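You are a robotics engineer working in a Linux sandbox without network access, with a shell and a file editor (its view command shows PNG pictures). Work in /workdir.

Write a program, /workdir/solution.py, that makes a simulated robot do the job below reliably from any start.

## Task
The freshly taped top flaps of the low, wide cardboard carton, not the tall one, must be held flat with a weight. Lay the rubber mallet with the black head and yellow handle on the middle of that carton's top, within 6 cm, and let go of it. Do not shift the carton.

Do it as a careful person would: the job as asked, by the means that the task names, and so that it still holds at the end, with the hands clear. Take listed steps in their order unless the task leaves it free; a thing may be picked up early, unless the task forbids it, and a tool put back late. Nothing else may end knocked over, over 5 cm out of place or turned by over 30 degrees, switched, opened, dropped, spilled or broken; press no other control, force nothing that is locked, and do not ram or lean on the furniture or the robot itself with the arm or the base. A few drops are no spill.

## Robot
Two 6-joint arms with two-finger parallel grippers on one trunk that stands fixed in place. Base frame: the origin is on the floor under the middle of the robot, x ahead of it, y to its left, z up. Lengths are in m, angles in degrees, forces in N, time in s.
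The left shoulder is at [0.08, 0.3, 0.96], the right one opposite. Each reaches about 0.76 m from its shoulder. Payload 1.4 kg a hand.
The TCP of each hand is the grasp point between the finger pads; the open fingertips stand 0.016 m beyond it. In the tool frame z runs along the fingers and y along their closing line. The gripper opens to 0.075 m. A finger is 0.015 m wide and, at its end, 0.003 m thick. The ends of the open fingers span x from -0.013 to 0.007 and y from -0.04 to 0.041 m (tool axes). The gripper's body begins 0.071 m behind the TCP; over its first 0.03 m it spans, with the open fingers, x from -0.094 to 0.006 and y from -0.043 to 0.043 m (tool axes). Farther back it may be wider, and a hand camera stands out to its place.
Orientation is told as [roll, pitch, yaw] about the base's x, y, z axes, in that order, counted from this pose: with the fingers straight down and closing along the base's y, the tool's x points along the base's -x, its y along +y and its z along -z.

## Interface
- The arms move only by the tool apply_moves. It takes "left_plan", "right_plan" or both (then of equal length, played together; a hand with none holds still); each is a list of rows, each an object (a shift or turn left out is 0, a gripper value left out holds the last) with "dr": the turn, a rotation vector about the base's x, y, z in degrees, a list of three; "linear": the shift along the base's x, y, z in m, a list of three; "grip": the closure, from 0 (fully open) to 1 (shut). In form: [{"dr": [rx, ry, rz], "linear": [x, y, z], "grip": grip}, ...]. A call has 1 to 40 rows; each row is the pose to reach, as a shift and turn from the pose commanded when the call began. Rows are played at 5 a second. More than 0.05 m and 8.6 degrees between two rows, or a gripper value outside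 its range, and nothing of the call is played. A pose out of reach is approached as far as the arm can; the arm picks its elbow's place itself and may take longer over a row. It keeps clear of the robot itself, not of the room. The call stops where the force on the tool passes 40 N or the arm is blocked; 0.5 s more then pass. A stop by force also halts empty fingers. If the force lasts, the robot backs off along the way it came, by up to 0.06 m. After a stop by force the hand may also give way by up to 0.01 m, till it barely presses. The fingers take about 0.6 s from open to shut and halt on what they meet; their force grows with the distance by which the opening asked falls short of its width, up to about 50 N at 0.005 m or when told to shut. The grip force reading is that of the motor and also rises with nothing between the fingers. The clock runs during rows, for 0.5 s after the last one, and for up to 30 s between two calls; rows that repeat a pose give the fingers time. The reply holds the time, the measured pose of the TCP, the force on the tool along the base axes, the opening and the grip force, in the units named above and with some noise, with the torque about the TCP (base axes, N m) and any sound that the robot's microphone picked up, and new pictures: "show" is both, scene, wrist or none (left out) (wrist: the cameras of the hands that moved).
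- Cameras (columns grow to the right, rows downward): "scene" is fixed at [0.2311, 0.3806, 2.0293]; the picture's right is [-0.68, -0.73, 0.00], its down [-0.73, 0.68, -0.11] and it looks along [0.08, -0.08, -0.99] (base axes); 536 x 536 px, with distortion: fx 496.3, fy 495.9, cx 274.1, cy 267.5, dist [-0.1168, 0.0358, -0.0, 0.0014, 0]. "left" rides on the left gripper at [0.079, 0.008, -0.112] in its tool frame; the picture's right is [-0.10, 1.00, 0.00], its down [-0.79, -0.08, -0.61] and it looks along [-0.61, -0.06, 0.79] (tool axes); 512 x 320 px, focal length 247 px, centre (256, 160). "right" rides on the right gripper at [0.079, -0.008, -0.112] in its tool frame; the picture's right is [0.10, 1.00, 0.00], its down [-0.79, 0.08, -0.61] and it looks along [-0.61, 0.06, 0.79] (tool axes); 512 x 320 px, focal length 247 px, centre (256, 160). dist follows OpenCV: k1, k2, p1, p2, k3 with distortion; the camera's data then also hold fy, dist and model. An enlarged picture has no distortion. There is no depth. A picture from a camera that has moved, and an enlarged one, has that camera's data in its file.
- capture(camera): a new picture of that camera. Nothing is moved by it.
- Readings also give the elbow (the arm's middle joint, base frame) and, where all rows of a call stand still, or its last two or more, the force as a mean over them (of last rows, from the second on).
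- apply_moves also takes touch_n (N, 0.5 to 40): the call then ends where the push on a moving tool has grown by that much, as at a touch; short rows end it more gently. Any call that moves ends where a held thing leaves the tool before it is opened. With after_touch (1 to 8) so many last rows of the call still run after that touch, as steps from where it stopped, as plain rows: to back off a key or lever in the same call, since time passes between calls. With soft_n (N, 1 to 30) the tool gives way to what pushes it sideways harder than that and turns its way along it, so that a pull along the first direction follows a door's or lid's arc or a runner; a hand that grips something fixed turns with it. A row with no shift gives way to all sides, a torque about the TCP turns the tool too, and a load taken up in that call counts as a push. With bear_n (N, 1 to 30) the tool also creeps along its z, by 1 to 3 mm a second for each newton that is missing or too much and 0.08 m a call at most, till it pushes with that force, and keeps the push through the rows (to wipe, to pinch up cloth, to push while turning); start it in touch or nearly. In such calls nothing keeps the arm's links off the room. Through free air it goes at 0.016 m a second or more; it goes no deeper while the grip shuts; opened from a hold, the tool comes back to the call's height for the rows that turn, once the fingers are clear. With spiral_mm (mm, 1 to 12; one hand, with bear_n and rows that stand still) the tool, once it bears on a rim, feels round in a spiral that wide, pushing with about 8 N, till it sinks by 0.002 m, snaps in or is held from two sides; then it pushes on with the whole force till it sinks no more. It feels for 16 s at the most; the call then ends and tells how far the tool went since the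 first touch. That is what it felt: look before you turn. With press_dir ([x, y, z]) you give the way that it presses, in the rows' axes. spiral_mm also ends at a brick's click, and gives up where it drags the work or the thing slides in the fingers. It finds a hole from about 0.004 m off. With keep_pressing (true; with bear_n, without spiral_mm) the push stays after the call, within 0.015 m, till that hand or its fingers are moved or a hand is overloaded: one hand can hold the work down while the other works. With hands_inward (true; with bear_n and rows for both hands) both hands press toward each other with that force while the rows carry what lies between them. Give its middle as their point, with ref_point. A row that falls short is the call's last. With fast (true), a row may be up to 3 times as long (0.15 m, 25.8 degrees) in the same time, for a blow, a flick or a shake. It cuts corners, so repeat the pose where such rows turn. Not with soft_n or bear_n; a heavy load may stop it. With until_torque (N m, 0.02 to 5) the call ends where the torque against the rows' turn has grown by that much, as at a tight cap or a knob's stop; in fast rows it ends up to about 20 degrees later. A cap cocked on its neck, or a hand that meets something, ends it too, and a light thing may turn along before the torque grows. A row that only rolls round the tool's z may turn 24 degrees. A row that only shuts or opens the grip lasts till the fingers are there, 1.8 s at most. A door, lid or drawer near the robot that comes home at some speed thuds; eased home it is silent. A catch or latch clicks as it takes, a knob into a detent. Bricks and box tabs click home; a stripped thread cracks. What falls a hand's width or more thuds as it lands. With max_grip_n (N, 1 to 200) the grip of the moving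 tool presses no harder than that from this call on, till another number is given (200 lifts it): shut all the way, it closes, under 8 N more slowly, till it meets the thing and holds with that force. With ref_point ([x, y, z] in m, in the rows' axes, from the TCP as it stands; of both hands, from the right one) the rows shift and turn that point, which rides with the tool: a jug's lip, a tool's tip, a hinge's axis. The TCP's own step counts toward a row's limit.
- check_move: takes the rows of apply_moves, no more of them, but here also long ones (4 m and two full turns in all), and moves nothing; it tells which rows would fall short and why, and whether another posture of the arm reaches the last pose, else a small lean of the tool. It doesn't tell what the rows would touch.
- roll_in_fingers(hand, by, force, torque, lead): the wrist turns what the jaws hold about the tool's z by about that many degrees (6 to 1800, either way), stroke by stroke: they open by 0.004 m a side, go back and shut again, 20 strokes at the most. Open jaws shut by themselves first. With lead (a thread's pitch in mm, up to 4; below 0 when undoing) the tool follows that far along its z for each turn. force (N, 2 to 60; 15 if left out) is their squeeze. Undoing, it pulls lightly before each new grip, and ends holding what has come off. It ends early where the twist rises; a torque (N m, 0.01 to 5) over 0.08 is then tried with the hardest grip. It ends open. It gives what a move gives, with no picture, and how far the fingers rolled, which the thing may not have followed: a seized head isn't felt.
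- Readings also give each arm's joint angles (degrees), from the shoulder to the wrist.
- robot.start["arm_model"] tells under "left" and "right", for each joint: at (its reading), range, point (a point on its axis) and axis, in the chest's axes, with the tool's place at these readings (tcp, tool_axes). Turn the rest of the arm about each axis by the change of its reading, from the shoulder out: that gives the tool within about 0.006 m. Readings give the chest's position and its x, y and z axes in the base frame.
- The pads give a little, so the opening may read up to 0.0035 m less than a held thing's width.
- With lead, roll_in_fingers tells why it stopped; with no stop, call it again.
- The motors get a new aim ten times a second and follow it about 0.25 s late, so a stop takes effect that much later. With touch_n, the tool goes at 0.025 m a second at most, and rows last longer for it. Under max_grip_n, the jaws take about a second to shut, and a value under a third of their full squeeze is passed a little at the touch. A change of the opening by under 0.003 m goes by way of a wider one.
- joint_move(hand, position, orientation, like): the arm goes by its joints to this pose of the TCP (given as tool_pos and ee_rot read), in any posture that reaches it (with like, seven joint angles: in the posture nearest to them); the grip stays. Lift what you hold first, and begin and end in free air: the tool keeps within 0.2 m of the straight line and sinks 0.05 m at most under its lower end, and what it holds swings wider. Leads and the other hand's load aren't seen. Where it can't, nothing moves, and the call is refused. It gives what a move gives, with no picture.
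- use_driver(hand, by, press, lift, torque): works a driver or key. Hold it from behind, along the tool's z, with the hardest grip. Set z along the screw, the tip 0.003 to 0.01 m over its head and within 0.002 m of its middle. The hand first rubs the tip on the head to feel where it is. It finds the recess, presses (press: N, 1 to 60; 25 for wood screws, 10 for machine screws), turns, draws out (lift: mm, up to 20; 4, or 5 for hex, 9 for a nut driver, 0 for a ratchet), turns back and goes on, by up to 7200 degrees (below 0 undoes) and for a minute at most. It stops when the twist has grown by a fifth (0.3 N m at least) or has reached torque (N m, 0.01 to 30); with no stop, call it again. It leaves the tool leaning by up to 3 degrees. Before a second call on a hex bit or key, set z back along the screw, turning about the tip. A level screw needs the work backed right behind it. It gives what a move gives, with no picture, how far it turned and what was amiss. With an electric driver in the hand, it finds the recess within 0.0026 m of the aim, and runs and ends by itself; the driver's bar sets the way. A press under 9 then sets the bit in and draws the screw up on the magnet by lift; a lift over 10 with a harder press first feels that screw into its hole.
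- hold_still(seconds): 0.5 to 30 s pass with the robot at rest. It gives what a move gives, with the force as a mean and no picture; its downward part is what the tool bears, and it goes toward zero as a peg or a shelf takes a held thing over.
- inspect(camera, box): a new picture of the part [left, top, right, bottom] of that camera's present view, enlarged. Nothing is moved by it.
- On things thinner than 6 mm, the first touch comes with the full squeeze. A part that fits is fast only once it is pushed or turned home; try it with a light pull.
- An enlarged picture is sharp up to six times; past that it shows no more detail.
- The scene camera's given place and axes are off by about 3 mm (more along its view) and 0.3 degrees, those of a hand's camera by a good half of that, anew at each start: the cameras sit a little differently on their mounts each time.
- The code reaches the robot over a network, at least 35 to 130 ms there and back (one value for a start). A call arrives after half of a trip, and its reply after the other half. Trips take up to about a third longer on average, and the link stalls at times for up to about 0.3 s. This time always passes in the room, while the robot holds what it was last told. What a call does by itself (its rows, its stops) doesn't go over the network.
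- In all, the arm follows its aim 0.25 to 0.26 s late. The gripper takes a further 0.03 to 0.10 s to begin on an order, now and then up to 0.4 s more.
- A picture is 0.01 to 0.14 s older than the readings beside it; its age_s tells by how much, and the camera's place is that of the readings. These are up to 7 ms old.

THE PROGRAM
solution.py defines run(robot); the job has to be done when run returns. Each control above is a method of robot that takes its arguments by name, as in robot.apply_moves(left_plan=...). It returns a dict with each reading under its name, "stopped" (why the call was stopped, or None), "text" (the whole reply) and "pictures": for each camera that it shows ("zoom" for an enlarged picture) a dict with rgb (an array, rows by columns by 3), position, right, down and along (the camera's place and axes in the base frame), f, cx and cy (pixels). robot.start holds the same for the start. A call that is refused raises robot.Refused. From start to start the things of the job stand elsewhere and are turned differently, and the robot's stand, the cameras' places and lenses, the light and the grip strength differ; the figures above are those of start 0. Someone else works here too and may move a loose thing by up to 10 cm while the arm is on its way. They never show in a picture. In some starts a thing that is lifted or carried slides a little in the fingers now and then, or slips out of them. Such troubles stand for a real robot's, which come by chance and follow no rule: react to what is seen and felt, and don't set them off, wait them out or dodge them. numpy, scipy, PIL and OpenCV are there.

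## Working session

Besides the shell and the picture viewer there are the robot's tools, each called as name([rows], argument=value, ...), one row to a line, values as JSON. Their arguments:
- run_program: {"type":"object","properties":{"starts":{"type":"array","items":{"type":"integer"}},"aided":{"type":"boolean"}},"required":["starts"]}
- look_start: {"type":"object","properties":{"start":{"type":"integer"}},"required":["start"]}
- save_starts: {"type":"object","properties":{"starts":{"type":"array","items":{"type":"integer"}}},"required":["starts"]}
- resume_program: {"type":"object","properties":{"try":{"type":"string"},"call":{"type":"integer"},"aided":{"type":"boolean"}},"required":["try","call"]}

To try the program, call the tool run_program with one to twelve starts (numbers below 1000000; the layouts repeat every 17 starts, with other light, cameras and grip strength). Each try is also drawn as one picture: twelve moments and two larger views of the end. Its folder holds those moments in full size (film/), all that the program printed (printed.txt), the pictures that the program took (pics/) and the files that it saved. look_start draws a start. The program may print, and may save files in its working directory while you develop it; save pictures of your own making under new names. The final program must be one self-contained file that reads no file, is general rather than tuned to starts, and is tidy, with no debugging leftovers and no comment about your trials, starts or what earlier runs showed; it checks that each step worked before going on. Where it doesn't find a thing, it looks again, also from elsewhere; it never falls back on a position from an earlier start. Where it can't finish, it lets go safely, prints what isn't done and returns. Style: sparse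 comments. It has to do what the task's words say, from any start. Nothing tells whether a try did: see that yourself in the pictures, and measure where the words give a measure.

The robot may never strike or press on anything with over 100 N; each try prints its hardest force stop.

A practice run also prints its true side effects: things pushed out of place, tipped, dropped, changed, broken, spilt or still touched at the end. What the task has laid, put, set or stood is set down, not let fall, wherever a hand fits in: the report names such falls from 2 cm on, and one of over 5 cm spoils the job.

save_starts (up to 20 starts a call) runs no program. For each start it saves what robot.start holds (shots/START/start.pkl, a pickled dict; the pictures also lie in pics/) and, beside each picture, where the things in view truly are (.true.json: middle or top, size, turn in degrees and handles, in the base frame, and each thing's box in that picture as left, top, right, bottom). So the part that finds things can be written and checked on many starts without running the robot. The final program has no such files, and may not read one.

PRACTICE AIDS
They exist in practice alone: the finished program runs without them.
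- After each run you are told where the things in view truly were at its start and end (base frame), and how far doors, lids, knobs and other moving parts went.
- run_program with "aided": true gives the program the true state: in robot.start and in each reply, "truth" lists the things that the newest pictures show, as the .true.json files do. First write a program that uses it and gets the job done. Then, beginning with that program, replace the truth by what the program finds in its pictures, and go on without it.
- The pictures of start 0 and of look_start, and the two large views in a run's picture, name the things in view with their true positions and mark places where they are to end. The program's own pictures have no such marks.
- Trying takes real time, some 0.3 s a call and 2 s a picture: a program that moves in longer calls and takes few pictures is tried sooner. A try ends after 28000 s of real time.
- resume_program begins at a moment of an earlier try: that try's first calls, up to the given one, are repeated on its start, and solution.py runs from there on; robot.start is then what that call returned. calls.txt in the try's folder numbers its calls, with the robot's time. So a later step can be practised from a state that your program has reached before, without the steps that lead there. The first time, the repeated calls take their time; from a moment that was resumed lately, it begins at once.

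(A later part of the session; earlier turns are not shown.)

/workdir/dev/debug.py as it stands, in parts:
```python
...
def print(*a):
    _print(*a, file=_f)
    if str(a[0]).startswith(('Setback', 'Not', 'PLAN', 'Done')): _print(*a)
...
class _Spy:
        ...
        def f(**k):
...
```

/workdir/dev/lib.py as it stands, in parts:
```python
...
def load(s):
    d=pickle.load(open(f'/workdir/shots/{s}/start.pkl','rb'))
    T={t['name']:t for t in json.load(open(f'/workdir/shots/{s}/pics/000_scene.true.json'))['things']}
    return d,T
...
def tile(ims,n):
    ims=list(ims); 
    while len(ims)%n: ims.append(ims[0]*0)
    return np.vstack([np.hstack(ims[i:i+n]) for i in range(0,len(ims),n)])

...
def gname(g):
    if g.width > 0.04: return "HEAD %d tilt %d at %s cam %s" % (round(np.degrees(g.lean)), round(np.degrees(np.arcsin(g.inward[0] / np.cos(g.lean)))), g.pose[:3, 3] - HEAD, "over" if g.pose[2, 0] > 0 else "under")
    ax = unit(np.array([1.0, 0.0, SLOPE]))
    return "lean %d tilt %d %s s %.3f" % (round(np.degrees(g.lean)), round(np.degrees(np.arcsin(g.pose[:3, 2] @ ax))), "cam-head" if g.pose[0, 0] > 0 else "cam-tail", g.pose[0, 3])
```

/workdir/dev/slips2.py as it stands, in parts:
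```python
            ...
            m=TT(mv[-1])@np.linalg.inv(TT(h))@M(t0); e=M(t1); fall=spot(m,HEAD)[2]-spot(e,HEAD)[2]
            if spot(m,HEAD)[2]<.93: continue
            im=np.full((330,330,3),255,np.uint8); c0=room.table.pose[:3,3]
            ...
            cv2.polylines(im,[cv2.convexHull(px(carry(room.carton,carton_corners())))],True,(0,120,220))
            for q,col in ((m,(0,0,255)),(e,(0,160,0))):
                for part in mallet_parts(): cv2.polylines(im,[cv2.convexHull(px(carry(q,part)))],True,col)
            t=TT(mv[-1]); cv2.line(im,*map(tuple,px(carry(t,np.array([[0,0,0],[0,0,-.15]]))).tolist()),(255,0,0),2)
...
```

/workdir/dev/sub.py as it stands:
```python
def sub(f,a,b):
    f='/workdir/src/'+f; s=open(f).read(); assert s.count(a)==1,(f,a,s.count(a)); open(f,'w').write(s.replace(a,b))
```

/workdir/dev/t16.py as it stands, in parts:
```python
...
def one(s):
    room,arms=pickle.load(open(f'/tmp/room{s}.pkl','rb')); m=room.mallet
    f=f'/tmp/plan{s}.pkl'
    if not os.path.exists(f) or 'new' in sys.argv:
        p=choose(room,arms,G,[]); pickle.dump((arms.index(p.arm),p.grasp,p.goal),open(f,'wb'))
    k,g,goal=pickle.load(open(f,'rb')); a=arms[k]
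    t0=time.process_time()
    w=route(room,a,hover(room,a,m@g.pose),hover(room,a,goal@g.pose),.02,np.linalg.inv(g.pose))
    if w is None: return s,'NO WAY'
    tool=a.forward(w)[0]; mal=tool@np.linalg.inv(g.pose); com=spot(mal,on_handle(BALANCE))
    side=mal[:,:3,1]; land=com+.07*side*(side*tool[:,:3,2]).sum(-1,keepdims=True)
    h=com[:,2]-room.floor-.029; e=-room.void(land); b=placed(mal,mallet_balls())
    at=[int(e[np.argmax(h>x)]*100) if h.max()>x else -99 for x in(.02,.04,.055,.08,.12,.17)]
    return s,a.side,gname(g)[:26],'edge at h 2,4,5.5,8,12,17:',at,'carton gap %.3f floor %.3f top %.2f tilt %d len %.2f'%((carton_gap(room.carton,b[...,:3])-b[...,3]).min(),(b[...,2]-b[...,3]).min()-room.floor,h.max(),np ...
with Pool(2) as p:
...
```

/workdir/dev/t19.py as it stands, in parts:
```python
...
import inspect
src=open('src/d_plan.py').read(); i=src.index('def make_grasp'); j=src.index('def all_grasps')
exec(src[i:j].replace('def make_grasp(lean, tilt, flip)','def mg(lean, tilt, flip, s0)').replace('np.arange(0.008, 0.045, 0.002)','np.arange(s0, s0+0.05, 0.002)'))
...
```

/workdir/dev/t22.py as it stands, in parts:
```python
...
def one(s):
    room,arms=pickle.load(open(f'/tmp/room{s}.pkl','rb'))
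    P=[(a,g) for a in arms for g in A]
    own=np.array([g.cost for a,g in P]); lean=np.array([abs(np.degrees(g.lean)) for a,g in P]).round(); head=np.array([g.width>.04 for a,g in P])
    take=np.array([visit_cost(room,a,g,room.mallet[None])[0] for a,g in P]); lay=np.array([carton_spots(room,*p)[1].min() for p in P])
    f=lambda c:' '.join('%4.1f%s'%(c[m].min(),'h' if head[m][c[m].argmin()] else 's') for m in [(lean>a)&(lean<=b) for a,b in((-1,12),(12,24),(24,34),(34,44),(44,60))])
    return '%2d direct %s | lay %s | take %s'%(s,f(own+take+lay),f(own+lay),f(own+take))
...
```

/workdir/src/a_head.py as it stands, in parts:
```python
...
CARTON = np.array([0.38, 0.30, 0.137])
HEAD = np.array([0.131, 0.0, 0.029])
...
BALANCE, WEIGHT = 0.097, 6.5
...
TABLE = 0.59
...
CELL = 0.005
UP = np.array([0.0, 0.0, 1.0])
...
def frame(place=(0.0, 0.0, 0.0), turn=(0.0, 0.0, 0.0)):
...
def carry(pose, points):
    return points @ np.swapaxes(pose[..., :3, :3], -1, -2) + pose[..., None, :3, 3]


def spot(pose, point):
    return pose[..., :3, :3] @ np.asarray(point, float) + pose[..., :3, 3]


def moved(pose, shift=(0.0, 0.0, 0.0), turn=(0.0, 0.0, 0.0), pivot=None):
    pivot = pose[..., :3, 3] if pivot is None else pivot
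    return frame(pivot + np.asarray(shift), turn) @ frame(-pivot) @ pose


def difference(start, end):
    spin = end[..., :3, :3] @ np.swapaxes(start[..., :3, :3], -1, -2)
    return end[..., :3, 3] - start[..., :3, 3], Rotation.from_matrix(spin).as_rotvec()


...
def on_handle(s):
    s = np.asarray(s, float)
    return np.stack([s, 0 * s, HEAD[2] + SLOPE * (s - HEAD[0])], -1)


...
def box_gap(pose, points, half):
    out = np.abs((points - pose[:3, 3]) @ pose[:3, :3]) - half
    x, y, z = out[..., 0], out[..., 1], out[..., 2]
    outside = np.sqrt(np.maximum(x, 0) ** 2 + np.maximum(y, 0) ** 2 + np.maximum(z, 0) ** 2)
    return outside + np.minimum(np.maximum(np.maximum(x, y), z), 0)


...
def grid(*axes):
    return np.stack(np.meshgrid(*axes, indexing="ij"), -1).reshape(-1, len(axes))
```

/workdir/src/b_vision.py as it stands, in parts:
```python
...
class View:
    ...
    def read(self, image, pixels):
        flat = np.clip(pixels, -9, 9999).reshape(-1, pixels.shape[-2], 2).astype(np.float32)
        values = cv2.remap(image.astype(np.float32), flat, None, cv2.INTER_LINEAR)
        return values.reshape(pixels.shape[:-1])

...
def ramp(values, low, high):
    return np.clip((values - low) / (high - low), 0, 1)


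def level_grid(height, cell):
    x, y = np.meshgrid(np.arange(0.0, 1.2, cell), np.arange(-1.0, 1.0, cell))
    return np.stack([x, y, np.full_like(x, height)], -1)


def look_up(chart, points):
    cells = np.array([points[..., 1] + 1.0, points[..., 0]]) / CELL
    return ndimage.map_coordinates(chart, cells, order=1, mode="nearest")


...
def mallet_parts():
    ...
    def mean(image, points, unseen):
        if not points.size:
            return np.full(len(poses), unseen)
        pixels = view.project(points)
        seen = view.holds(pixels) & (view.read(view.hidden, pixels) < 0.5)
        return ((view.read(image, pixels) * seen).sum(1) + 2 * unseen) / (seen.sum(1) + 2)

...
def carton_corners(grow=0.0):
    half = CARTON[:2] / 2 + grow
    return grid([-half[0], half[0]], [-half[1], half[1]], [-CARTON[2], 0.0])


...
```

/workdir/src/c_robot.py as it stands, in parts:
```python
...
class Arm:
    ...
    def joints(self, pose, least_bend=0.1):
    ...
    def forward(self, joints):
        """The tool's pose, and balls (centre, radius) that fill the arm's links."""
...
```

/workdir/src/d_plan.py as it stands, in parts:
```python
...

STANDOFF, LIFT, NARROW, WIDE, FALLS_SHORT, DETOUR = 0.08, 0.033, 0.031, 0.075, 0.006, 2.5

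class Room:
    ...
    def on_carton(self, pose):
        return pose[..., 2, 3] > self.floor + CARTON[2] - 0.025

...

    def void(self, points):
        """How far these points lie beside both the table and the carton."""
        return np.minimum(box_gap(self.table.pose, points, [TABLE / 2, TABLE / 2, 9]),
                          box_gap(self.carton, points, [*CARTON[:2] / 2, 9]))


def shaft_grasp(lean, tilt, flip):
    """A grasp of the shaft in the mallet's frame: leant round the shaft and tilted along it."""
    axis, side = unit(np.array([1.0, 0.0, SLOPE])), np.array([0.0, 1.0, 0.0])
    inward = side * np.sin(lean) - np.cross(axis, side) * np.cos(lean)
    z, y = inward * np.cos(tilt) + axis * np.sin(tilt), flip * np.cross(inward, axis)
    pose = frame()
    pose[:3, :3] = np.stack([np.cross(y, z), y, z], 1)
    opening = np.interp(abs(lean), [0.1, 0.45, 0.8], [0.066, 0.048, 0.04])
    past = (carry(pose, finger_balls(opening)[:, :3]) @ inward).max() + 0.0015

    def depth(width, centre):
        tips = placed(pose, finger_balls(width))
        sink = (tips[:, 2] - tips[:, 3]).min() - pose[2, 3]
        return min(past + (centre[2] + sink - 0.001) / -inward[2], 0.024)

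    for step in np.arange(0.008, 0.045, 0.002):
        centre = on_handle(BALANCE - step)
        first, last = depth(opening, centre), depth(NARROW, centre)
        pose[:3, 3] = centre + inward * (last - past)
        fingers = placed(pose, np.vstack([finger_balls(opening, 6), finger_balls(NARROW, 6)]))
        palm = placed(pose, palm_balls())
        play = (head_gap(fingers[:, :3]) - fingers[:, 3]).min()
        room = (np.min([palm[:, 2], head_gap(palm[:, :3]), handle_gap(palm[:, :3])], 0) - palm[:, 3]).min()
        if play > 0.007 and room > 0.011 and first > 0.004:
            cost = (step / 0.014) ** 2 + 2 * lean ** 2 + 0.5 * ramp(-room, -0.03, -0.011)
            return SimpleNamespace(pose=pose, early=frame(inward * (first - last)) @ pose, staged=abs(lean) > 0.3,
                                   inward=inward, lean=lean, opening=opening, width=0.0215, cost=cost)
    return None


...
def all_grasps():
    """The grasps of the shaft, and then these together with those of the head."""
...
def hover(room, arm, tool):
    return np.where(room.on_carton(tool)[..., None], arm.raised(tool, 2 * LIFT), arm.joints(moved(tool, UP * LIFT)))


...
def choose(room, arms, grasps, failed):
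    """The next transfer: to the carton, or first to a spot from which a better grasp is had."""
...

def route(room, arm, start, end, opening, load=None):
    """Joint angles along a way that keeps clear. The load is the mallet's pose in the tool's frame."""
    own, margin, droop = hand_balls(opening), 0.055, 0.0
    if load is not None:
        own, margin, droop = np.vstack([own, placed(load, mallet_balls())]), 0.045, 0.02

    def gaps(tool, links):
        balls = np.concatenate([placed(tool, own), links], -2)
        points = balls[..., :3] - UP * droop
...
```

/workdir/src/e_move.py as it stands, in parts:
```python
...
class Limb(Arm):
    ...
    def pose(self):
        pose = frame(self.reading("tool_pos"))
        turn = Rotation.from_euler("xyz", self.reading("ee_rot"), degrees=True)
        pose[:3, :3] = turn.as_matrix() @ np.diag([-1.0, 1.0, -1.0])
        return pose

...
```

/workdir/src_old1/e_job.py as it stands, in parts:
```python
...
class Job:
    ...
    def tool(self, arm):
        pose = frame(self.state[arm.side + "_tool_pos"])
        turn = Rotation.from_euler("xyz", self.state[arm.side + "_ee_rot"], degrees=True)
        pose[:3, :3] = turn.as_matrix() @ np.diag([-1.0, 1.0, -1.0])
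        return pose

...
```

```bash
cd /workdir && cat > dev/drop.py <<'E'
exec(open('dev/lib.py').read())
import mujoco
from multiprocessing import Pool
S,A=all_grasps()
def q(R): x=Rotation.from_matrix(R).as_quat(); return '%f %f %f %f'%(x[3],*x[:3])
def v(p): return ' '.join('%.5f'%x for x in p)
def finger(side):
    P=[]
    for z,e,t in ((.016,-.007,.003),(.001,-.018,.009),(-.019,-.037,.017),(-.058,-.06,.03)):
        P+=[(x,side*y,z) for x in(e,.007) for y in(0,t)]
    return v(np.ravel(P))
head,shaft,grip=mallet_parts()
def sim(g,h,rng,mode,damp):
    m0=frame([0,0,h],rng.normal(0,.06,3)); tool=m0@g.pose@frame(rng.normal(0,.002,3)*[1,0,1]); w=.0585 if g.width>.04 else .0235
    xml=f'''<mujoco><option timestep="0.002" cone="elliptic" impratio="10" integrator="implicitfast"/>
    <default><geom solref="0.008 {damp}" condim="4" friction="0.8 0.005 0.001"/></default>
    <asset><mesh name="h" vertex="{v(head.ravel())}"/><mesh name="s" vertex="{v(shaft.ravel())}"/><mesh name="g" vertex="{v(grip.ravel())}"/>
    <mesh name="f1" vertex="{finger(1)}"/><mesh name="f2" vertex="{finger(-1)}"/></asset>
    <worldbody><geom type="plane" size="2 2 .1"/>
    <body pos="{v(m0[:3,3])}" quat="{q(m0[:3,:3])}"><freejoint/><geom type="mesh" mesh="h" mass=".52"/><geom type="mesh" mesh="s" mass=".08"/><geom type="mesh" mesh="g" mass=".06"/></body>
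    <body pos="{v(tool[:3,3])}" quat="{q(tool[:3,:3])}">
    <body gravcomp="1" pos="0 {w/2} 0"><joint name="a" type="slide" axis="0 -1 0" damping="300" armature=".3" range="-.01 {w/2}"/><geom name="f1" type="mesh" mesh="f1" mass=".05" priority="1" contype="2" conaffinity="1" friction="1 .01 .001" solref=".008 1"/></body>
    <body gravcomp="1" pos="0 {-w/2} 0"><joint name="b" type="slide" axis="0 1 0" damping="300" armature=".3" range="-.01 {w/2}"/><geom name="f2" type="mesh" mesh="f2" mass=".05" priority="1" contype="2" conaffinity="1" friction="1 .01 .001" solref=".008 1"/></body>
    </body></worldbody><equality><joint joint1="a" joint2="b" solref=".004 1"/></equality></mujoco>'''
    M=mujoco.MjModel.from_xml_string(xml); D=mujoco.MjData(M); D.qfrc_applied[6:8]=50; M.opt.gravity[2]=0
    mujoco.mj_step(M,D,60); M.opt.gravity[2]=-9.81; mujoco.mj_step(M,D,60); c0=D.xipos[1].copy()
    if mode=='slick': M.geom_friction[-2:]=np.array([rng.uniform(.005,.03),1e-4,1e-5])
    else: D.qfrc_applied[6:8]=-5
    far=0
    for _ in range(150):
        mujoco.mj_step(M,D,10); far=max(far,np.linalg.norm((D.xipos[1]-c0)[:2]))
    return far if D.xipos[1][2]<.08 else np.nan
def pick(headg,lean,tilt,cam=1):
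    c=[g for g in A if (g.width>.04)==headg and round(np.degrees(g.lean))==lean and gname(g).split()[3]==str(tilt)]
    return c[0]
C=[(0,0,0),(0,0,28),(0,12,-28),(0,24,0),(0,24,28),(0,34,0),(0,44,-9),(0,54,-9),(1,6,0),(1,6,-20),(1,24,-10),(1,24,-28),(1,34,-28),(1,42,-10),(1,50,-20)]
def one(c):
    g=pick(*c); rng=np.random.default_rng(0); o=gname(g)[:24].ljust(25)
    for mode in('slick','open'):
        for damp in (1,.4):
            r=np.array([sim(g,rng.uniform(.1,.2),rng,mode,damp) for _ in range(30)])*100; k=np.isfinite(r)
            o+=' | %s %.1f n%2d med %2.0f p90 %2.0f'%(mode,damp,k.sum(),*(np.percentile(r[k],[50,90]) if k.any() else (0,0)))
    return o
if __name__=='__main__':
  with Pool(2) as p:
    for r in p.imap(one,C): print(r)
E
time python3 dev/drop.py
```

```text
lean 0 tilt 0 cam-head s  | slick 1.0 n30 med  1 p90  1 | slick 0.4 n30 med  2 p90 14 | open 1.0 n30 med  0 p90  2 | open 0.4 n30 med  1 p90  3
lean 0 tilt 28 cam-head   | slick 1.0 n30 med  1 p90  2 | slick 0.4 n30 med  3 p90 15 | open 1.0 n30 med  0 p90  3 | open 0.4 n30 med  1 p90  2
lean 12 tilt -28 cam-hea  | slick 1.0 n30 med  3 p90  4 | slick 0.4 n30 med  3 p90 11 | open 1.0 n30 med  1 p90  2 | open 0.4 n30 med  2 p90 15
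lean 24 tilt 0 cam-head   | slick 1.0 n30 med  4 p90  5 | slick 0.4 n30 med  5 p90 13 | open 1.0 n30 med  3 p90 12 | open 0.4 n30 med  4 p90 13
lean 24 tilt 28 cam-head  | slick 1.0 n30 med  4 p90  5 | slick 0.4 n30 med  4 p90 12 | open 1.0 n30 med  2 p90 12 | open 0.4 n30 med  4 p90 13
lean 34 tilt 0 cam-head   | slick 1.0 n30 med  5 p90  6 | slick 0.4 n30 med  6 p90 13 | open 1.0 n30 med  8 p90 11 | open 0.4 n30 med  8 p90 12
lean 44 tilt -9 cam-head  | slick 1.0 n30 med  8 p90 10 | slick 0.4 n30 med  8 p90 11 | open 1.0 n30 med  3 p90  6 | open 0.4 n30 med  6 p90 12
lean 54 tilt -9 cam-head  | slick 1.0 n30 med 11 p90 14 | slick 0.4 n30 med 13 p90 16 | open 1.0 n30 med  6 p90 12 | open 0.4 n30 med  7 p90 12
HEAD 6 tilt 0 at [ 0.     | slick 1.0 n30 med  3 p90 16 | slick 0.4 n30 med  5 p90 17 | open 1.0 n30 med  2 p90  3 | open 0.4 n30 med  3 p90 16
HEAD 6 tilt -20 at [ 0.0  | slick 1.0 n30 med  4 p90 16 | slick 0.4 n30 med  6 p90 17 | open 1.0 n30 med  2 p90  3 | open 0.4 n30 med  4 p90  7
HEAD 24 tilt -10 at [ 0.  | slick 1.0 n30 med 12 p90 15 | slick 0.4 n30 med 14 p90 25 | open 1.0 n30 med  2 p90  3 | open 0.4 n30 med  4 p90 17
HEAD 24 tilt -28 at [ 0.  | slick 1.0 n30 med  6 p90  7 | slick 0.4 n30 med  7 p90 19 | open 1.0 n30 med  2 p90  3 | open 0.4 n30 med  4 p90 17
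HEAD 34 tilt -28 at [ 0.  | slick 1.0 n30 med  5 p90  7 | slick 0.4 n30 med  7 p90 18 | open 1.0 n30 med  2 p90  3 | open 0.4 n30 med  4 p90 17
HEAD 42 tilt -10 at [ 0.  | slick 1.0 n30 med  5 p90  7 | slick 0.4 n30 med  7 p90 21 | open 1.0 n30 med  2 p90  2 | open 0.4 n30 med  2 p90 15
HEAD 50 tilt -20 at [ 0.  | slick 1.0 n30 med  3 p90  4 | slick 0.4 n30 med  4 p90 12 | open 1.0 n30 med  2 p90  3 | open 0.4 n30 med  5 p90 18
real	0m59.304s
user	1m42.534s
sys	0m0.911s
```

```bash
cd /workdir && cat > dev/risk.py <<'E'
import os
os.environ['OMP_NUM_THREADS']=os.environ['OPENBLAS_NUM_THREADS']='1'
exec(open('dev/drop.py').read().split('def sim(')[0])
def fall(room,g,tool,vel,rng):
    tool=moved(tool,rng.normal(0,.006,3),rng.normal(0,.05,3)); m0=tool@frame(rng.normal(0,.002,3)*[1,0,1])@np.linalg.inv(g.pose); w=.0585 if g.width>.04 else .0235
    low=(carry(m0,np.vstack([head,grip]))[:,2].min()-room.floor)
    if low<.002: tool,m0=moved(tool,UP*(.002-low)),moved(m0,UP*(.002-low))
    T,C=room.table.pose,room.carton
    xml=f'''<mujoco><option timestep="0.002" cone="elliptic" impratio="10" integrator="implicitfast"/>
    <default><geom solref="0.008 {rng.uniform(.35,.9)}" condim="4" friction="{rng.uniform(.6,1)} 0.005 0.001"/></default>
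    <asset><mesh name="h" vertex="{v(head.ravel())}"/><mesh name="s" vertex="{v(shaft.ravel())}"/><mesh name="g" vertex="{v(grip.ravel())}"/>
    <mesh name="f1" vertex="{finger(1)}"/><mesh name="f2" vertex="{finger(-1)}"/></asset>
    <worldbody><geom type="box" size=".295 .295 .2" pos="{v([*T[:2,3],room.floor-.2])}" quat="{q(T[:3,:3])}"/>
    <geom type="box" size="{v(CARTON/2)}" pos="{v(C[:3,3]-UP*CARTON[2]/2)}" quat="{q(C[:3,:3])}"/>
    <body pos="{v(m0[:3,3])}" quat="{q(m0[:3,:3])}"><freejoint/><geom type="mesh" mesh="h" mass=".52"/><geom type="mesh" mesh="s" mass=".08"/><geom type="mesh" mesh="g" mass=".06"/></body>
    <body pos="{v(tool[:3,3])}" quat="{q(tool[:3,:3])}">
    <body gravcomp="1" pos="0 {w/2} 0"><joint name="a" type="slide" axis="0 -1 0" damping="300" armature=".3" range="-.01 {w/2}"/><geom name="f1" type="mesh" mesh="f1" mass=".05" priority="1" contype="2" conaffinity="4" friction="1 .01 .001" solref=".008 1"/></body>
    <body gravcomp="1" pos="0 {-w/2} 0"><joint name="b" type="slide" axis="0 1 0" damping="300" armature=".3" range="-.01 {w/2}"/><geom name="f2" type="mesh" mesh="f2" mass=".05" priority="1" contype="2" conaffinity="4" friction="1 .01 .001" solref=".008 1"/></body>
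    </body></worldbody><equality><joint joint1="a" joint2="b" solref=".004 1"/></equality></mujoco>'''.replace('<geom type="mesh"','<geom conaffinity="3" type="mesh"')
    M=mujoco.MjModel.from_xml_string(xml); D=mujoco.MjData(M); D.qfrc_applied[6:8]=50; M.opt.gravity[2]=0
    mujoco.mj_step(M,D,50); M.opt.gravity[2]=-9.81; mujoco.mj_step(M,D,20)
    M.geom_friction[-2:]=np.array([rng.uniform(.005,.03),1e-4,1e-5])
    for k in range(14):
        mujoco.mj_step(M,D,50)
        if D.xipos[1][2]<room.floor-.06: return 1
        if k>5 and np.abs(D.qvel[:6]).max()<.05: break
    return 0
def transfer_risk(room,p,n=120):
    a,g=p.arm,p.grasp; t0=p.mallet@g.pose
    w=route(room,a,hover(room,a,t0),hover(room,a,p.goal@g.pose),g.width,np.linalg.inv(g.pose))
    if w is None: return np.full(n,np.nan),0
    w=np.vstack([np.linspace(a.joints(t0),w[0],5),w]); T=a.forward(w)[0]
    sh,tu=np.linalg.norm(difference(T[:-1],T[1:]),axis=-1); e=np.append(0,np.cumsum(np.maximum(sh,.27*tu)+1e-6))
    rng=np.random.default_rng(1); marks=np.linspace(0,e[-1],n); J=np.stack([np.interp(marks,e,c) for c in w.T],1)
    return np.array([fall(room,g,t,0,rng) for t in a.forward(J)[0]]),e[-1]
def layout(s):
    room,arms=pickle.load(open(f'/tmp/room{s}.pkl','rb')); o=''; tot=0
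    for _ in range(3):
        p=PLAN(room,arms); r,L=transfer_risk(room,p); tot+=r.mean()*L
        o+=' %s %s L%.2f %s'%(p.arm.side[0],' '.join(gname(p.grasp).split()[:4]),L,''.join('%d'%min(9,x.sum()) for x in np.array_split(np.nan_to_num(r,nan=9),12)))
        if room.on_carton(p.goal): break
        room.mallet=p.goal
    return tot,o
PLAN=lambda room,arms:choose(room,arms,S,[])
if len(sys.argv)>1: exec(open(sys.argv[1]).read())
with Pool(2) as p: R=p.map(layout,range(17),1)
for s,(t,o) in enumerate(R): print('%2d %4.1f'%(s,100*t),o)
print('mean risky cm %.2f'%(100*np.nanmean([t for t,o in R])))
E
time python3 dev/risk.py
```

```text
 0  1.8  l lean 0 tilt 28 L0.54 000022000000
 1  0.0  l lean 54 tilt 0 L0.43 000000000000
 2  0.4  l lean -24 tilt 0 L0.47 000000000001
 3  0.0  l lean -54 tilt -18 L0.58 000000000000
 4  0.0  l lean -34 tilt -9 L0.59 000000000000
 5 15.5  l lean 34 tilt 0 L0.69 006000657300
 6 10.5  r lean 44 tilt -9 L0.53 007302155100
 7  5.0  r lean 44 tilt 18 L0.47 000000544000
 8  2.6  l lean 24 tilt 28 L0.45 000021301000
 9  4.0  l lean 12 tilt -28 L0.53 000001112400
10  2.0  l lean -12 tilt -9 L0.47 001001100002
11  1.0  l lean -54 tilt -18 L0.57 000000000002
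12  0.7  r lean 44 tilt 18 L0.44 000000100001
13  7.3  l lean 0 tilt -40 L0.55 013334101000
14  4.5  l lean 12 tilt -9 L0.90 000000023000 r lean 44 tilt 0 L0.46 000000000002
15  1.0  r lean 0 tilt 28 L0.58 000000000000 l lean -54 tilt -9 L0.59 000000000002
16  0.4  r lean -54 tilt -18 L0.45 000000010000
mean risky cm 3.33
real	2m23.779s
user	3m55.119s
sys	0m2.327s
```

```bash
cd /workdir && python3 - <<'E'
s=open('dev/risk.py').read()
s=s.replace("""    return np.array([fall(room,g,t,0,rng) for t in a.forward(J)[0]]),e[-1]""","""    TT=a.forward(J)[0]; r=np.array([fall(room,g,t,0,rng) for t in TT]); PATHS.append((TT@np.linalg.inv(g.pose),TT,r))
    return r,e[-1]
PATHS=[]
def plot(room,s):
    im=np.full((300,300,3),255,np.uint8); c0=room.table.pose[:3,3]
    px=lambda p:((np.stack([-(p[:,1]-c0[1]),-(p[:,0]-c0[0])],1)*330)+150).astype(np.int32)
    gr=level_grid(0,CELL); 
    for p in px(gr[room.table.apart==0]) if room.table.apart.shape==gr.shape[:2] else []: cv2.circle(im,tuple(p.tolist()),1,(200,0,200),-1)
    cv2.polylines(im,[cv2.convexHull(px(carry(room.table.pose,grid([-.295,.295],[-.295,.295],[0]))))],True,(0,0,0))
    cv2.polylines(im,[cv2.convexHull(px(carry(room.carton,carton_corners())))],True,(0,120,220))
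    for M,TT,r in PATHS:
        for m,t in zip(M[::17],TT[::17]):
            for part in mallet_parts(): cv2.polylines(im,[cv2.convexHull(px(carry(m,part)))],True,(170,170,170))
            cv2.line(im,*map(tuple,px(carry(t,np.array([[0,0,0],[0,0,-.1]]))).tolist()),(255,150,100),1)
        c=spot(M,on_handle(BALANCE))
        for p,h,x in zip(px(c),c[:,2]-room.floor-.029,r): cv2.circle(im,tuple(p.tolist()),3 if x else 1,(0,0,255) if x else (0,160,0) if h<.1 else (200,0,0),-1)
    cv2.putText(im,str(s),(2,14),0,.5,(0,0,0)); return im""")
s=s.replace("o=''; tot=0","o=''; tot=0; PATHS.clear()").replace("return tot,o","return tot,o,plot(room,s)")
s=s.replace("""PLAN=lambda room,arms:choose(room,arms,S,[])
""","""PLAN=lambda room,arms:choose(room,arms,S,[])
WHICH=range(17)
""").replace("R=p.map(layout,range(17),1)","R=p.map(layout,WHICH,1)").replace("for s,(t,o) in enumerate(R)","cv2.imwrite('v.png',tile([r[2] for r in R],4))\nfor s,(t,o,_) in zip(WHICH,R)").replace("for t,o in R","for t,o,_ in R")
open('dev/risk.py','w').write(s)
E
echo "WHICH=[0,5,6,7,8,9,13,14]" > /tmp/v0.py; python3 dev/risk.py /tmp/v0.py
```

```text
 0  1.8  l lean 0 tilt 28 L0.54 000022000000
 5 15.5  l lean 34 tilt 0 L0.69 006000657300
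 6 10.5  r lean 44 tilt -9 L0.53 007302155100
 7  5.0  r lean 44 tilt 18 L0.47 000000544000
 8  2.6  l lean 24 tilt 28 L0.45 000021301000
 9  4.0  l lean 12 tilt -28 L0.53 000001112400
13  7.3  l lean 0 tilt -40 L0.55 013334101000
14  4.5  l lean 12 tilt -9 L0.90 000000023000 r lean 44 tilt 0 L0.46 000000000002
mean risky cm 6.41
```

View /workdir/v.png

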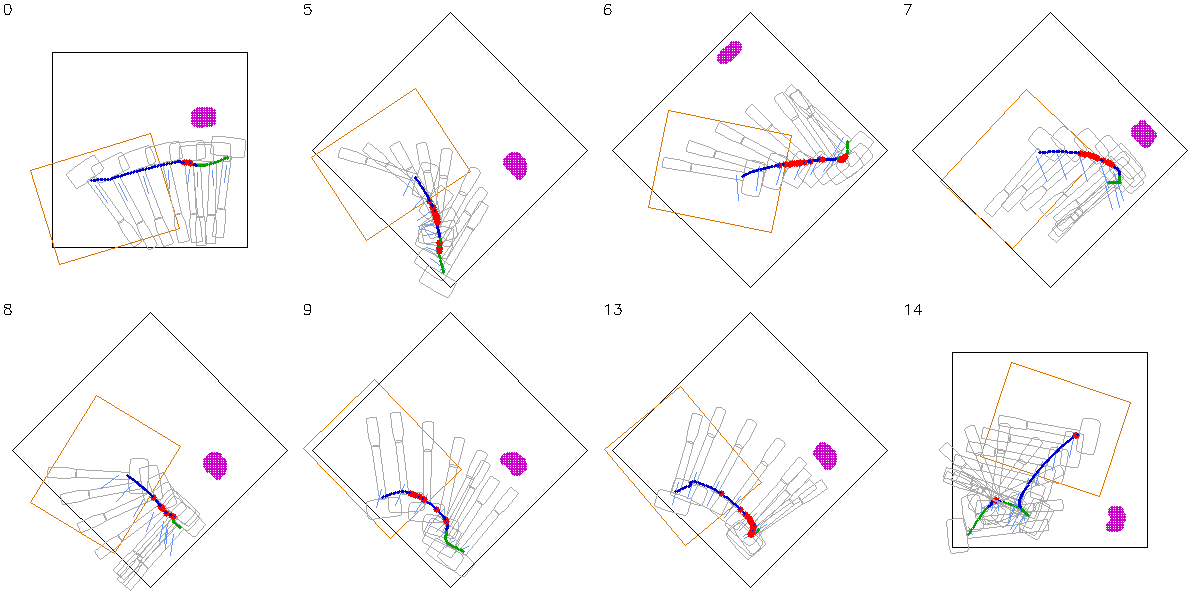

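```bash
cd /workdir && python3 - <<'E'
s=open('dev/slips2.py').read()
s=s.replace("exec(open('dev/lib.py').read())","exec(open('dev/risk.py').read().split('def transfer_risk')[0]); sim_fall=fall")
s=s.replace("if spot(m,HEAD)[2]<.93: continue","""if spot(m,HEAD)[2]<.87: continue
            t=TT(mv[-1]); g=min(A,key=lambda g:np.abs((g.pose-np.linalg.inv(M(t0))@TT(h))*[1,1,1,5]).sum()); rng=np.random.default_rng(0)
            t=moved(t,-UP*.02); t[:2,3]=(m@g.pose)[:2,3]
            print(f[5:17],plan.ljust(28),gname(g)[:20],'h %.2f'%(spot(m,HEAD)[2]-.819),'FLOOR' if fall>.5 else '     ','model %.2f'%np.mean([sim_fall(room,g,t,0,rng) for _ in range(40)]))""")
s+='''
room,arms=pickle.load(open('/tmp/room9.pkl','rb')); t=frame([.5239,-.0872,1.0]); t[:3,:3]=Rotation.from_euler('xyz',[60.7,-8,-53.5],degrees=True).as_matrix()@np.diag([-1,1,-1])
g=[g for g in S if gname(g).startswith('lean -44 tilt -9 cam-head')][0]; print('111',np.mean([sim_fall(room,g,t,0,rng) for _ in range(60)]))
'''
open('dev/slips3.py','w').write(s)
E
python3 dev/slips3.py 01[4-9] 02[1-5] 029 030
```

```text
014_start0/l left lean 0 tilt 28          lean 0 tilt 28 cam-t h 0.08       model 0.15Traceback (most recent call last):
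  File "/workdir/dev/slips3.py", line 27, in <module>
    print(f[5:17],plan.ljust(28),gname(g)[:20],'h %.2f'%(spot(m,HEAD)[2]-.819),'FLOOR' if fall>.5 else '     ','model %.2f'%np.mean([sim_fall(room,g,t,0,rng) for _ in range(40)]))
                                                                                                                                     ~~~~~~~~^^^^^^^^^^^^^^^^
  File "<string>", line 13, in fall
TypeError: 'numpy.ndarray' object is not callable
```

```bash
cd /workdir && sed -i 's/for q,col in ((m/for qq,col in ((m/; s/px(carry(q,part))/px(carry(qq,part))/' dev/slips3.py && python3 dev/slips3.py 01[4-9] 02[1-5] 029 030
```

```text
014_start0/l left lean 0 tilt 28          lean 0 tilt 28 cam-t h 0.08       model 0.15
014_start13/ right lean -54 tilt -9       lean -54 tilt -9 cam h 0.14       model 0.00
016_start16/ right lean -44 tilt -9       lean -44 tilt -9 cam h 0.06       model 0.00
016_start16/ left lean -54 tilt -9        lean -54 tilt -9 cam h 0.15 FLOOR model 0.00
016_start27/ left lean -12 tilt -9        lean -12 tilt -9 cam h 0.07       model 0.00
017_start16/ right lean -54 tilt -18      lean -54 tilt -18 ca h 0.08       model 0.00
017_start32/ right lean 12 tilt 28        lean 12 tilt 28 cam- h 0.10       model 0.00
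017_start32/ right lean 12 tilt 28        lean 12 tilt 28 cam- h 0.10       model 0.00
017_start32/ right lean 0 tilt 28         lean 0 tilt 28 cam-t h 0.07       model 0.00
017_start32/ right lean 0 tilt 28         lean 0 tilt 28 cam-t h 0.06       model 0.00
018_start41/ right lean 34 tilt 28        lean 34 tilt 28 cam- h 0.09       model 0.00
018_start41/ right lean 24 tilt 28        lean 24 tilt 28 cam- h 0.09       model 0.00
018_start49/ left lean -54 tilt -18       lean -54 tilt -18 ca h 0.14       model 0.00
019_start16/ left lean -54 tilt -9        lean -54 tilt -9 cam h 0.19       model 0.03
019_start42/ right lean 54 tilt 0         lean 54 tilt 0 cam-h h 0.17       model 0.12
019_start49/ right lean 0 tilt 28         lean 0 tilt 28 cam-t h 0.10       model 0.00
019_start51/ left lean 0 tilt 28          lean 0 tilt 28 cam-t h 0.20       model 0.00
021_start5/l left lean 44 tilt 0          lean 44 tilt -28 cam h 0.14       model 0.95
022_start6/l right lean 44 tilt -9        lean 44 tilt -9 cam- h 0.10 FLOOR model 0.95
023_start32/ left lean -54 tilt -9        lean -54 tilt -9 cam h 0.21       model 0.00
023_start32/ left lean -54 tilt -18       lean -54 tilt -18 ca h 0.12       model 0.00
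023_start42/ left lean 24 tilt 28         lean 24 tilt 28 cam- h 0.06       model 0.00
024_start33/ right lean -54 tilt -18      lean -54 tilt -18 ca h 0.17       model 0.00
030_start32/ right lean 0 tilt -9         lean 0 tilt -18 cam- h 0.15       model 0.00
030_start42/ right HEAD 50 tilt -20       HEAD 50 tilt -20 at  h 0.20 FLOOR model 0.07
111 0.0
```

```bash
cd /workdir && cat > /tmp/v1.py <<'E'
for g in S: g.cost+=5*ramp(abs(g.lean),.52,.95)
E
cat /tmp/v1.py > /tmp/v2.py; cat >> /tmp/v2.py <<'E'
def hazard(room, mallet, tool):
    side = mallet[..., :3, 1]
    slide = 0.07 * side * (side * tool[..., :3, 2]).sum(-1, keepdims=True)
    balance = spot(mallet, on_handle(BALANCE)); landing=balance+slide
    half=[*CARTON[:2]/2,9]
    outside=ramp(box_gap(room.carton,balance,half),-.04,.0)
    handle=box_gap(room.carton,carry(mallet,on_handle(np.array([-.15,-.08,0.]))),half).min(-1)
    return (np.maximum(room.void(landing) / 0.15 + 1, 0) ** 2
            + np.maximum(1 - look_up(room.table.apart, landing) / 0.12, 0) ** 2
            + outside*(0.5*np.maximum(box_gap(room.table.pose,balance,[TABLE/2,TABLE/2,9]) / 0.22 + 1, 0) ** 2+0.5*ramp(-handle,-.02,.05)))
E
python3 dev/risk.py /tmp/v1.py; python3 dev/risk.py /tmp/v2.py
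```

```text
 0  1.8  l lean 0 tilt 28 L0.54 000022000000
 1  0.0  l lean 34 tilt 0 L0.42 000000000000
 2  0.4  l lean -24 tilt 0 L0.47 000000000001
 3  0.0  l lean -44 tilt -18 L0.59 000000000000
 4  0.0  l lean -34 tilt -9 L0.59 000000000000
 5 15.5  l lean 34 tilt 0 L0.69 006000657300
 6 10.5  r lean 44 tilt -9 L0.53 007302155100
 7  3.0  r lean 34 tilt 28 L0.46 000020141000
 8  2.6  l lean 24 tilt 28 L0.45 000021301000
 9  4.0  l lean 12 tilt -28 L0.53 000001112400
10  2.0  l lean -12 tilt -9 L0.47 001001100002
11  1.0  l lean -44 tilt -18 L0.59 100000000001
12  3.8  r lean 0 tilt 18 L1.06 000001100000 l lean -24 tilt -18 L0.49 000021100001
13  7.3  l lean 0 tilt -40 L0.55 013334101000
14  3.8  l lean 12 tilt -9 L0.90 000000023000 r lean 34 tilt 0 L0.45 000000000000
15  1.0  r lean 0 tilt 28 L0.58 000000000000 l lean -44 tilt -9 L0.60 000000000002
16  0.0  r lean -44 tilt -18 L0.45 000000000000
mean risky cm 3.33
 0  1.9  l lean 0 tilt 28 L0.56 000021010000
 1  0.4  l lean 34 tilt 0 L0.51 000000000001
 2  0.4  l lean -24 tilt 0 L0.47 000000000001
 3  1.2  l lean -44 tilt -18 L0.50 000021000000
 4  0.5  l lean -34 tilt -9 L0.66 000000000001
 5  6.1  l lean 34 tilt 0 L0.73 002001700000
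 6 12.0  r lean 44 tilt -9 L0.60 005503026201
 7  1.2  r lean 34 tilt 28 L0.47 000020100000
 8  0.0  l lean 24 tilt 28 L0.65 000000000000
 9  0.0  l lean 12 tilt -28 L0.65 000000000000
10  2.0  l lean -12 tilt -9 L0.48 001110000002
11  1.7  l lean -44 tilt -18 L0.70 000000000003
12  0.8  r lean 0 tilt 18 L1.10 000000000000 l lean -24 tilt -18 L0.51 000010000001
13  0.9  l lean 0 tilt -40 L0.57 001001000000
14  1.6  l lean 12 tilt -9 L0.97 000001001000 r lean 34 tilt 0 L0.49 000000000000
15  1.0  r lean 0 tilt 28 L0.58 000000000000 l lean -44 tilt -9 L0.63 000000000002
16  0.0  r lean -44 tilt -18 L0.52 000000000000
mean risky cm 1.88
```

```bash
cd /workdir && python3 dev/t16.py new > /tmp/before.txt; python3 - <<'E'
exec(open('dev/sub.py').read())
sub('d_plan.py','''    def void(self, points):
        """How far these points lie beside both the table and the carton."""
        return np.minimum(box_gap(self.table.pose, points, [TABLE / 2, TABLE / 2, 9]),
                          box_gap(self.carton, points, [*CARTON[:2] / 2, 9]))
''','''    def beside_table(self, points):
        return box_gap(self.table.pose, points, [TABLE / 2, TABLE / 2, 9])

    def beside_carton(self, points):
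        return box_gap(self.carton, points, [*CARTON[:2] / 2, 9])

    def void(self, points):
        return np.minimum(self.beside_table(points), self.beside_carton(points))
''')
s=open('src/d_plan.py').read(); i=s.index('def hazard'); j=s.index('def route')
sub('d_plan.py',s[i:j],'''def hazard(room, mallet, tool):
    """How badly a fall would end: near an edge, on another thing, or with only the handle on the carton."""
    balance, side = spot(mallet, on_handle(BALANCE)), mallet[..., :3, 1]
    landing = balance + 0.07 * side * (side * tool[..., :3, 2]).sum(-1, keepdims=True)
    edge, thing, bounce = np.maximum([1 + room.void(landing) / 0.15, 1 - look_up(room.table.apart, landing) / 0.12,
                                      1 + room.beside_table(balance) / 0.22], 0) ** 2
    handle = ramp(-room.beside_carton(carry(mallet, on_handle([-0.15, -0.08, 0]))).min(-1), -0.02, 0.05)
    return edge + thing + 0.5 * (bounce + handle) * ramp(room.beside_carton(balance), -0.04, 0)


''')
sub('d_plan.py','cost = (step / 0.014) ** 2 + 2 * lean ** 2 + 0.5 * ramp(-room, -0.03, -0.011)','cost = (step / 0.014) ** 2 + 2 * lean ** 2 + 3 * ramp(abs(lean), 0.52, 0.77)\n            cost += 0.5 * ramp(-room, -0.03, -0.011)')
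sub('d_plan.py','0.075, 0.006, 2.5','0.075, 0.006, 3.5')
E
python3 dev/t16.py new > /tmp/after.txt; paste -d'\n' /tmp/before.txt /tmp/after.txt | sed 's/edge at h 2,4,5.5,8,12,17://'
```

```text
0 left lean 0 tilt 28 cam-tail s   [6, 11, 13, 14, 16, 17] carton gap 0.032 floor 0.031 top 0.22 tilt 8 len 0.53 5.1s
0 left lean 0 tilt 28 cam-tail s   [6, 12, 15, 16, 16, 19] carton gap 0.032 floor 0.031 top 0.22 tilt 8 len 0.54 6.8s
1 left lean 54 tilt 0 cam-head s   [9, 11, 12, 14, 15, 17] carton gap 0.044 floor 0.031 top 0.20 tilt 15 len 0.39 5.0s
1 left lean 34 tilt 0 cam-head s   [7, 9, 11, 12, 14, 18] carton gap 0.038 floor 0.031 top 0.21 tilt 25 len 0.43 5.4s
2 left lean -24 tilt 0 cam-head s  [12, 13, 14, 15, 16, 19] carton gap 0.051 floor 0.031 top 0.21 tilt 8 len 0.44 5.3s
2 left lean -24 tilt 0 cam-head s  [12, 14, 15, 17, 18, 20] carton gap 0.044 floor 0.031 top 0.21 tilt 8 len 0.44 6.5s
3 left lean -54 tilt -18 cam-head  [14, 12, 11, 11, 11, 13] carton gap 0.031 floor 0.030 top 0.21 tilt 15 len 0.55 4.7s
3 left lean -54 tilt -18 cam-head  [14, 13, 11, 12, 12, 16] carton gap 0.031 floor 0.030 top 0.21 tilt 15 len 0.53 5.2s
4 left lean -34 tilt -9 cam-head   [6, 9, 11, 14, 15, 16] carton gap 0.047 floor 0.031 top 0.20 tilt 7 len 0.55 4.4s
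4 left lean -34 tilt -9 cam-head   [6, 13, 15, 15, 16, 18] carton gap 0.041 floor 0.031 top 0.21 tilt 11 len 0.59 4.6s
5 left lean 34 tilt 0 cam-head s   [0, 5, 7, 8, 11, 14] carton gap 0.042 floor 0.030 top 0.20 tilt 27 len 0.38 5.6s
5 left lean 34 tilt 0 cam-head s   [0, 6, 7, 8, 11, 15] carton gap 0.043 floor 0.028 top 0.23 tilt 35 len 0.48 5.5s
6 right lean 44 tilt -9 cam-head s  [1, 5, 7, 7, 9, 13] carton gap 0.053 floor 0.029 top 0.21 tilt 14 len 0.45 4.3s
6 right lean 34 tilt -28 cam-head   [3, 8, 8, 9, 10, 13] carton gap 0.050 floor 0.028 top 0.21 tilt 19 len 0.47 5.8s
7 right lean 44 tilt 18 cam-head s  [14, 12, 13, 13, 14, 17] carton gap 0.017 floor 0.031 top 0.21 tilt 8 len 0.43 5.8s
7 right lean 34 tilt 28 cam-head s  [13, 11, 12, 12, 14, 17] carton gap 0.017 floor 0.031 top 0.21 tilt 16 len 0.42 5.5s
8 left lean 24 tilt 28 cam-tail s  [8, 10, 11, 12, 12, 13] carton gap 0.042 floor 0.031 top 0.20 tilt 6 len 0.35 4.6s
8 left lean 24 tilt 28 cam-tail s  [8, 11, 12, 12, 13, 15] carton gap 0.038 floor 0.031 top 0.23 tilt 14 len 0.38 5.3s
9 left lean 12 tilt -28 cam-head   [3, 8, 9, 11, 12, 14] carton gap 0.040 floor 0.025 top 0.22 tilt 19 len 0.45 5.7s
9 left lean 12 tilt -28 cam-head   [3, 9, 10, 11, 12, 14] carton gap 0.038 floor 0.025 top 0.22 tilt 29 len 0.51 5.6s
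10 left lean -12 tilt -9 cam-head   [12, 13, 13, 14, 14, 16] carton gap 0.045 floor 0.031 top 0.21 tilt 11 len 0.44 4.0s
10 left lean -12 tilt -9 cam-head   [12, 13, 14, 14, 14, 17] carton gap 0.042 floor 0.031 top 0.21 tilt 13 len 0.45 5.5s
11 left lean -54 tilt -18 cam-head  [2, 9, 12, 14, 17, 19] carton gap 0.053 floor 0.030 top 0.21 tilt 14 len 0.53 4.1s
11 left lean -54 tilt -18 cam-head  [2, 16, 18, 20, 20, 22] carton gap 0.046 floor 0.030 top 0.21 tilt 14 len 0.58 4.7s
12 right lean 44 tilt 18 cam-head s  [10, 11, 13, 14, 16, 18] carton gap 0.041 floor 0.031 top 0.21 tilt 15 len 0.41 5.3s
12 right lean 34 tilt 18 cam-head s  [9, 12, 13, 14, 15, 18] carton gap 0.035 floor 0.031 top 0.21 tilt 15 len 0.40 5.4s
13 left lean 0 tilt -40 cam-head s  [10, 10, 11, 11, 11, 12] carton gap 0.041 floor 0.031 top 0.21 tilt 18 len 0.47 4.5s
13 left lean 0 tilt -40 cam-head s  [10, 10, 10, 10, 11, 13] carton gap 0.033 floor 0.031 top 0.21 tilt 25 len 0.49 6.0s
14 left lean 12 tilt -9 cam-head s  [2, 5, 7, 10, 12, -99] carton gap 0.042 floor 0.031 top 0.16 tilt 28 len 0.37 5.3s
14 right lean -24 tilt 28 cam-tail   [4, 11, 13, 14, 14, 15] carton gap 0.042 floor 0.032 top 0.21 tilt 25 len 0.46 7.2s
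15 right lean 0 tilt 28 cam-tail s   [18, -99, -99, -99, -99, -99] carton gap 0.040 floor 0.031 top 0.04 tilt 8 len 0.11 5.0s
15 right lean 0 tilt 28 cam-tail s   [18, -99, -99, -99, -99, -99] carton gap 0.040 floor 0.031 top 0.04 tilt 7 len 0.11 5.7s
16 right lean -54 tilt -18 cam-head  [2, 7, 10, 11, 14, 14] carton gap 0.047 floor 0.031 top 0.21 tilt 14 len 0.42 4.7s
16 right lean -54 tilt -18 cam-head  [2, 8, 11, 13, 15, 18] carton gap 0.043 floor 0.031 top 0.21 tilt 16 len 0.52 4.4s
```

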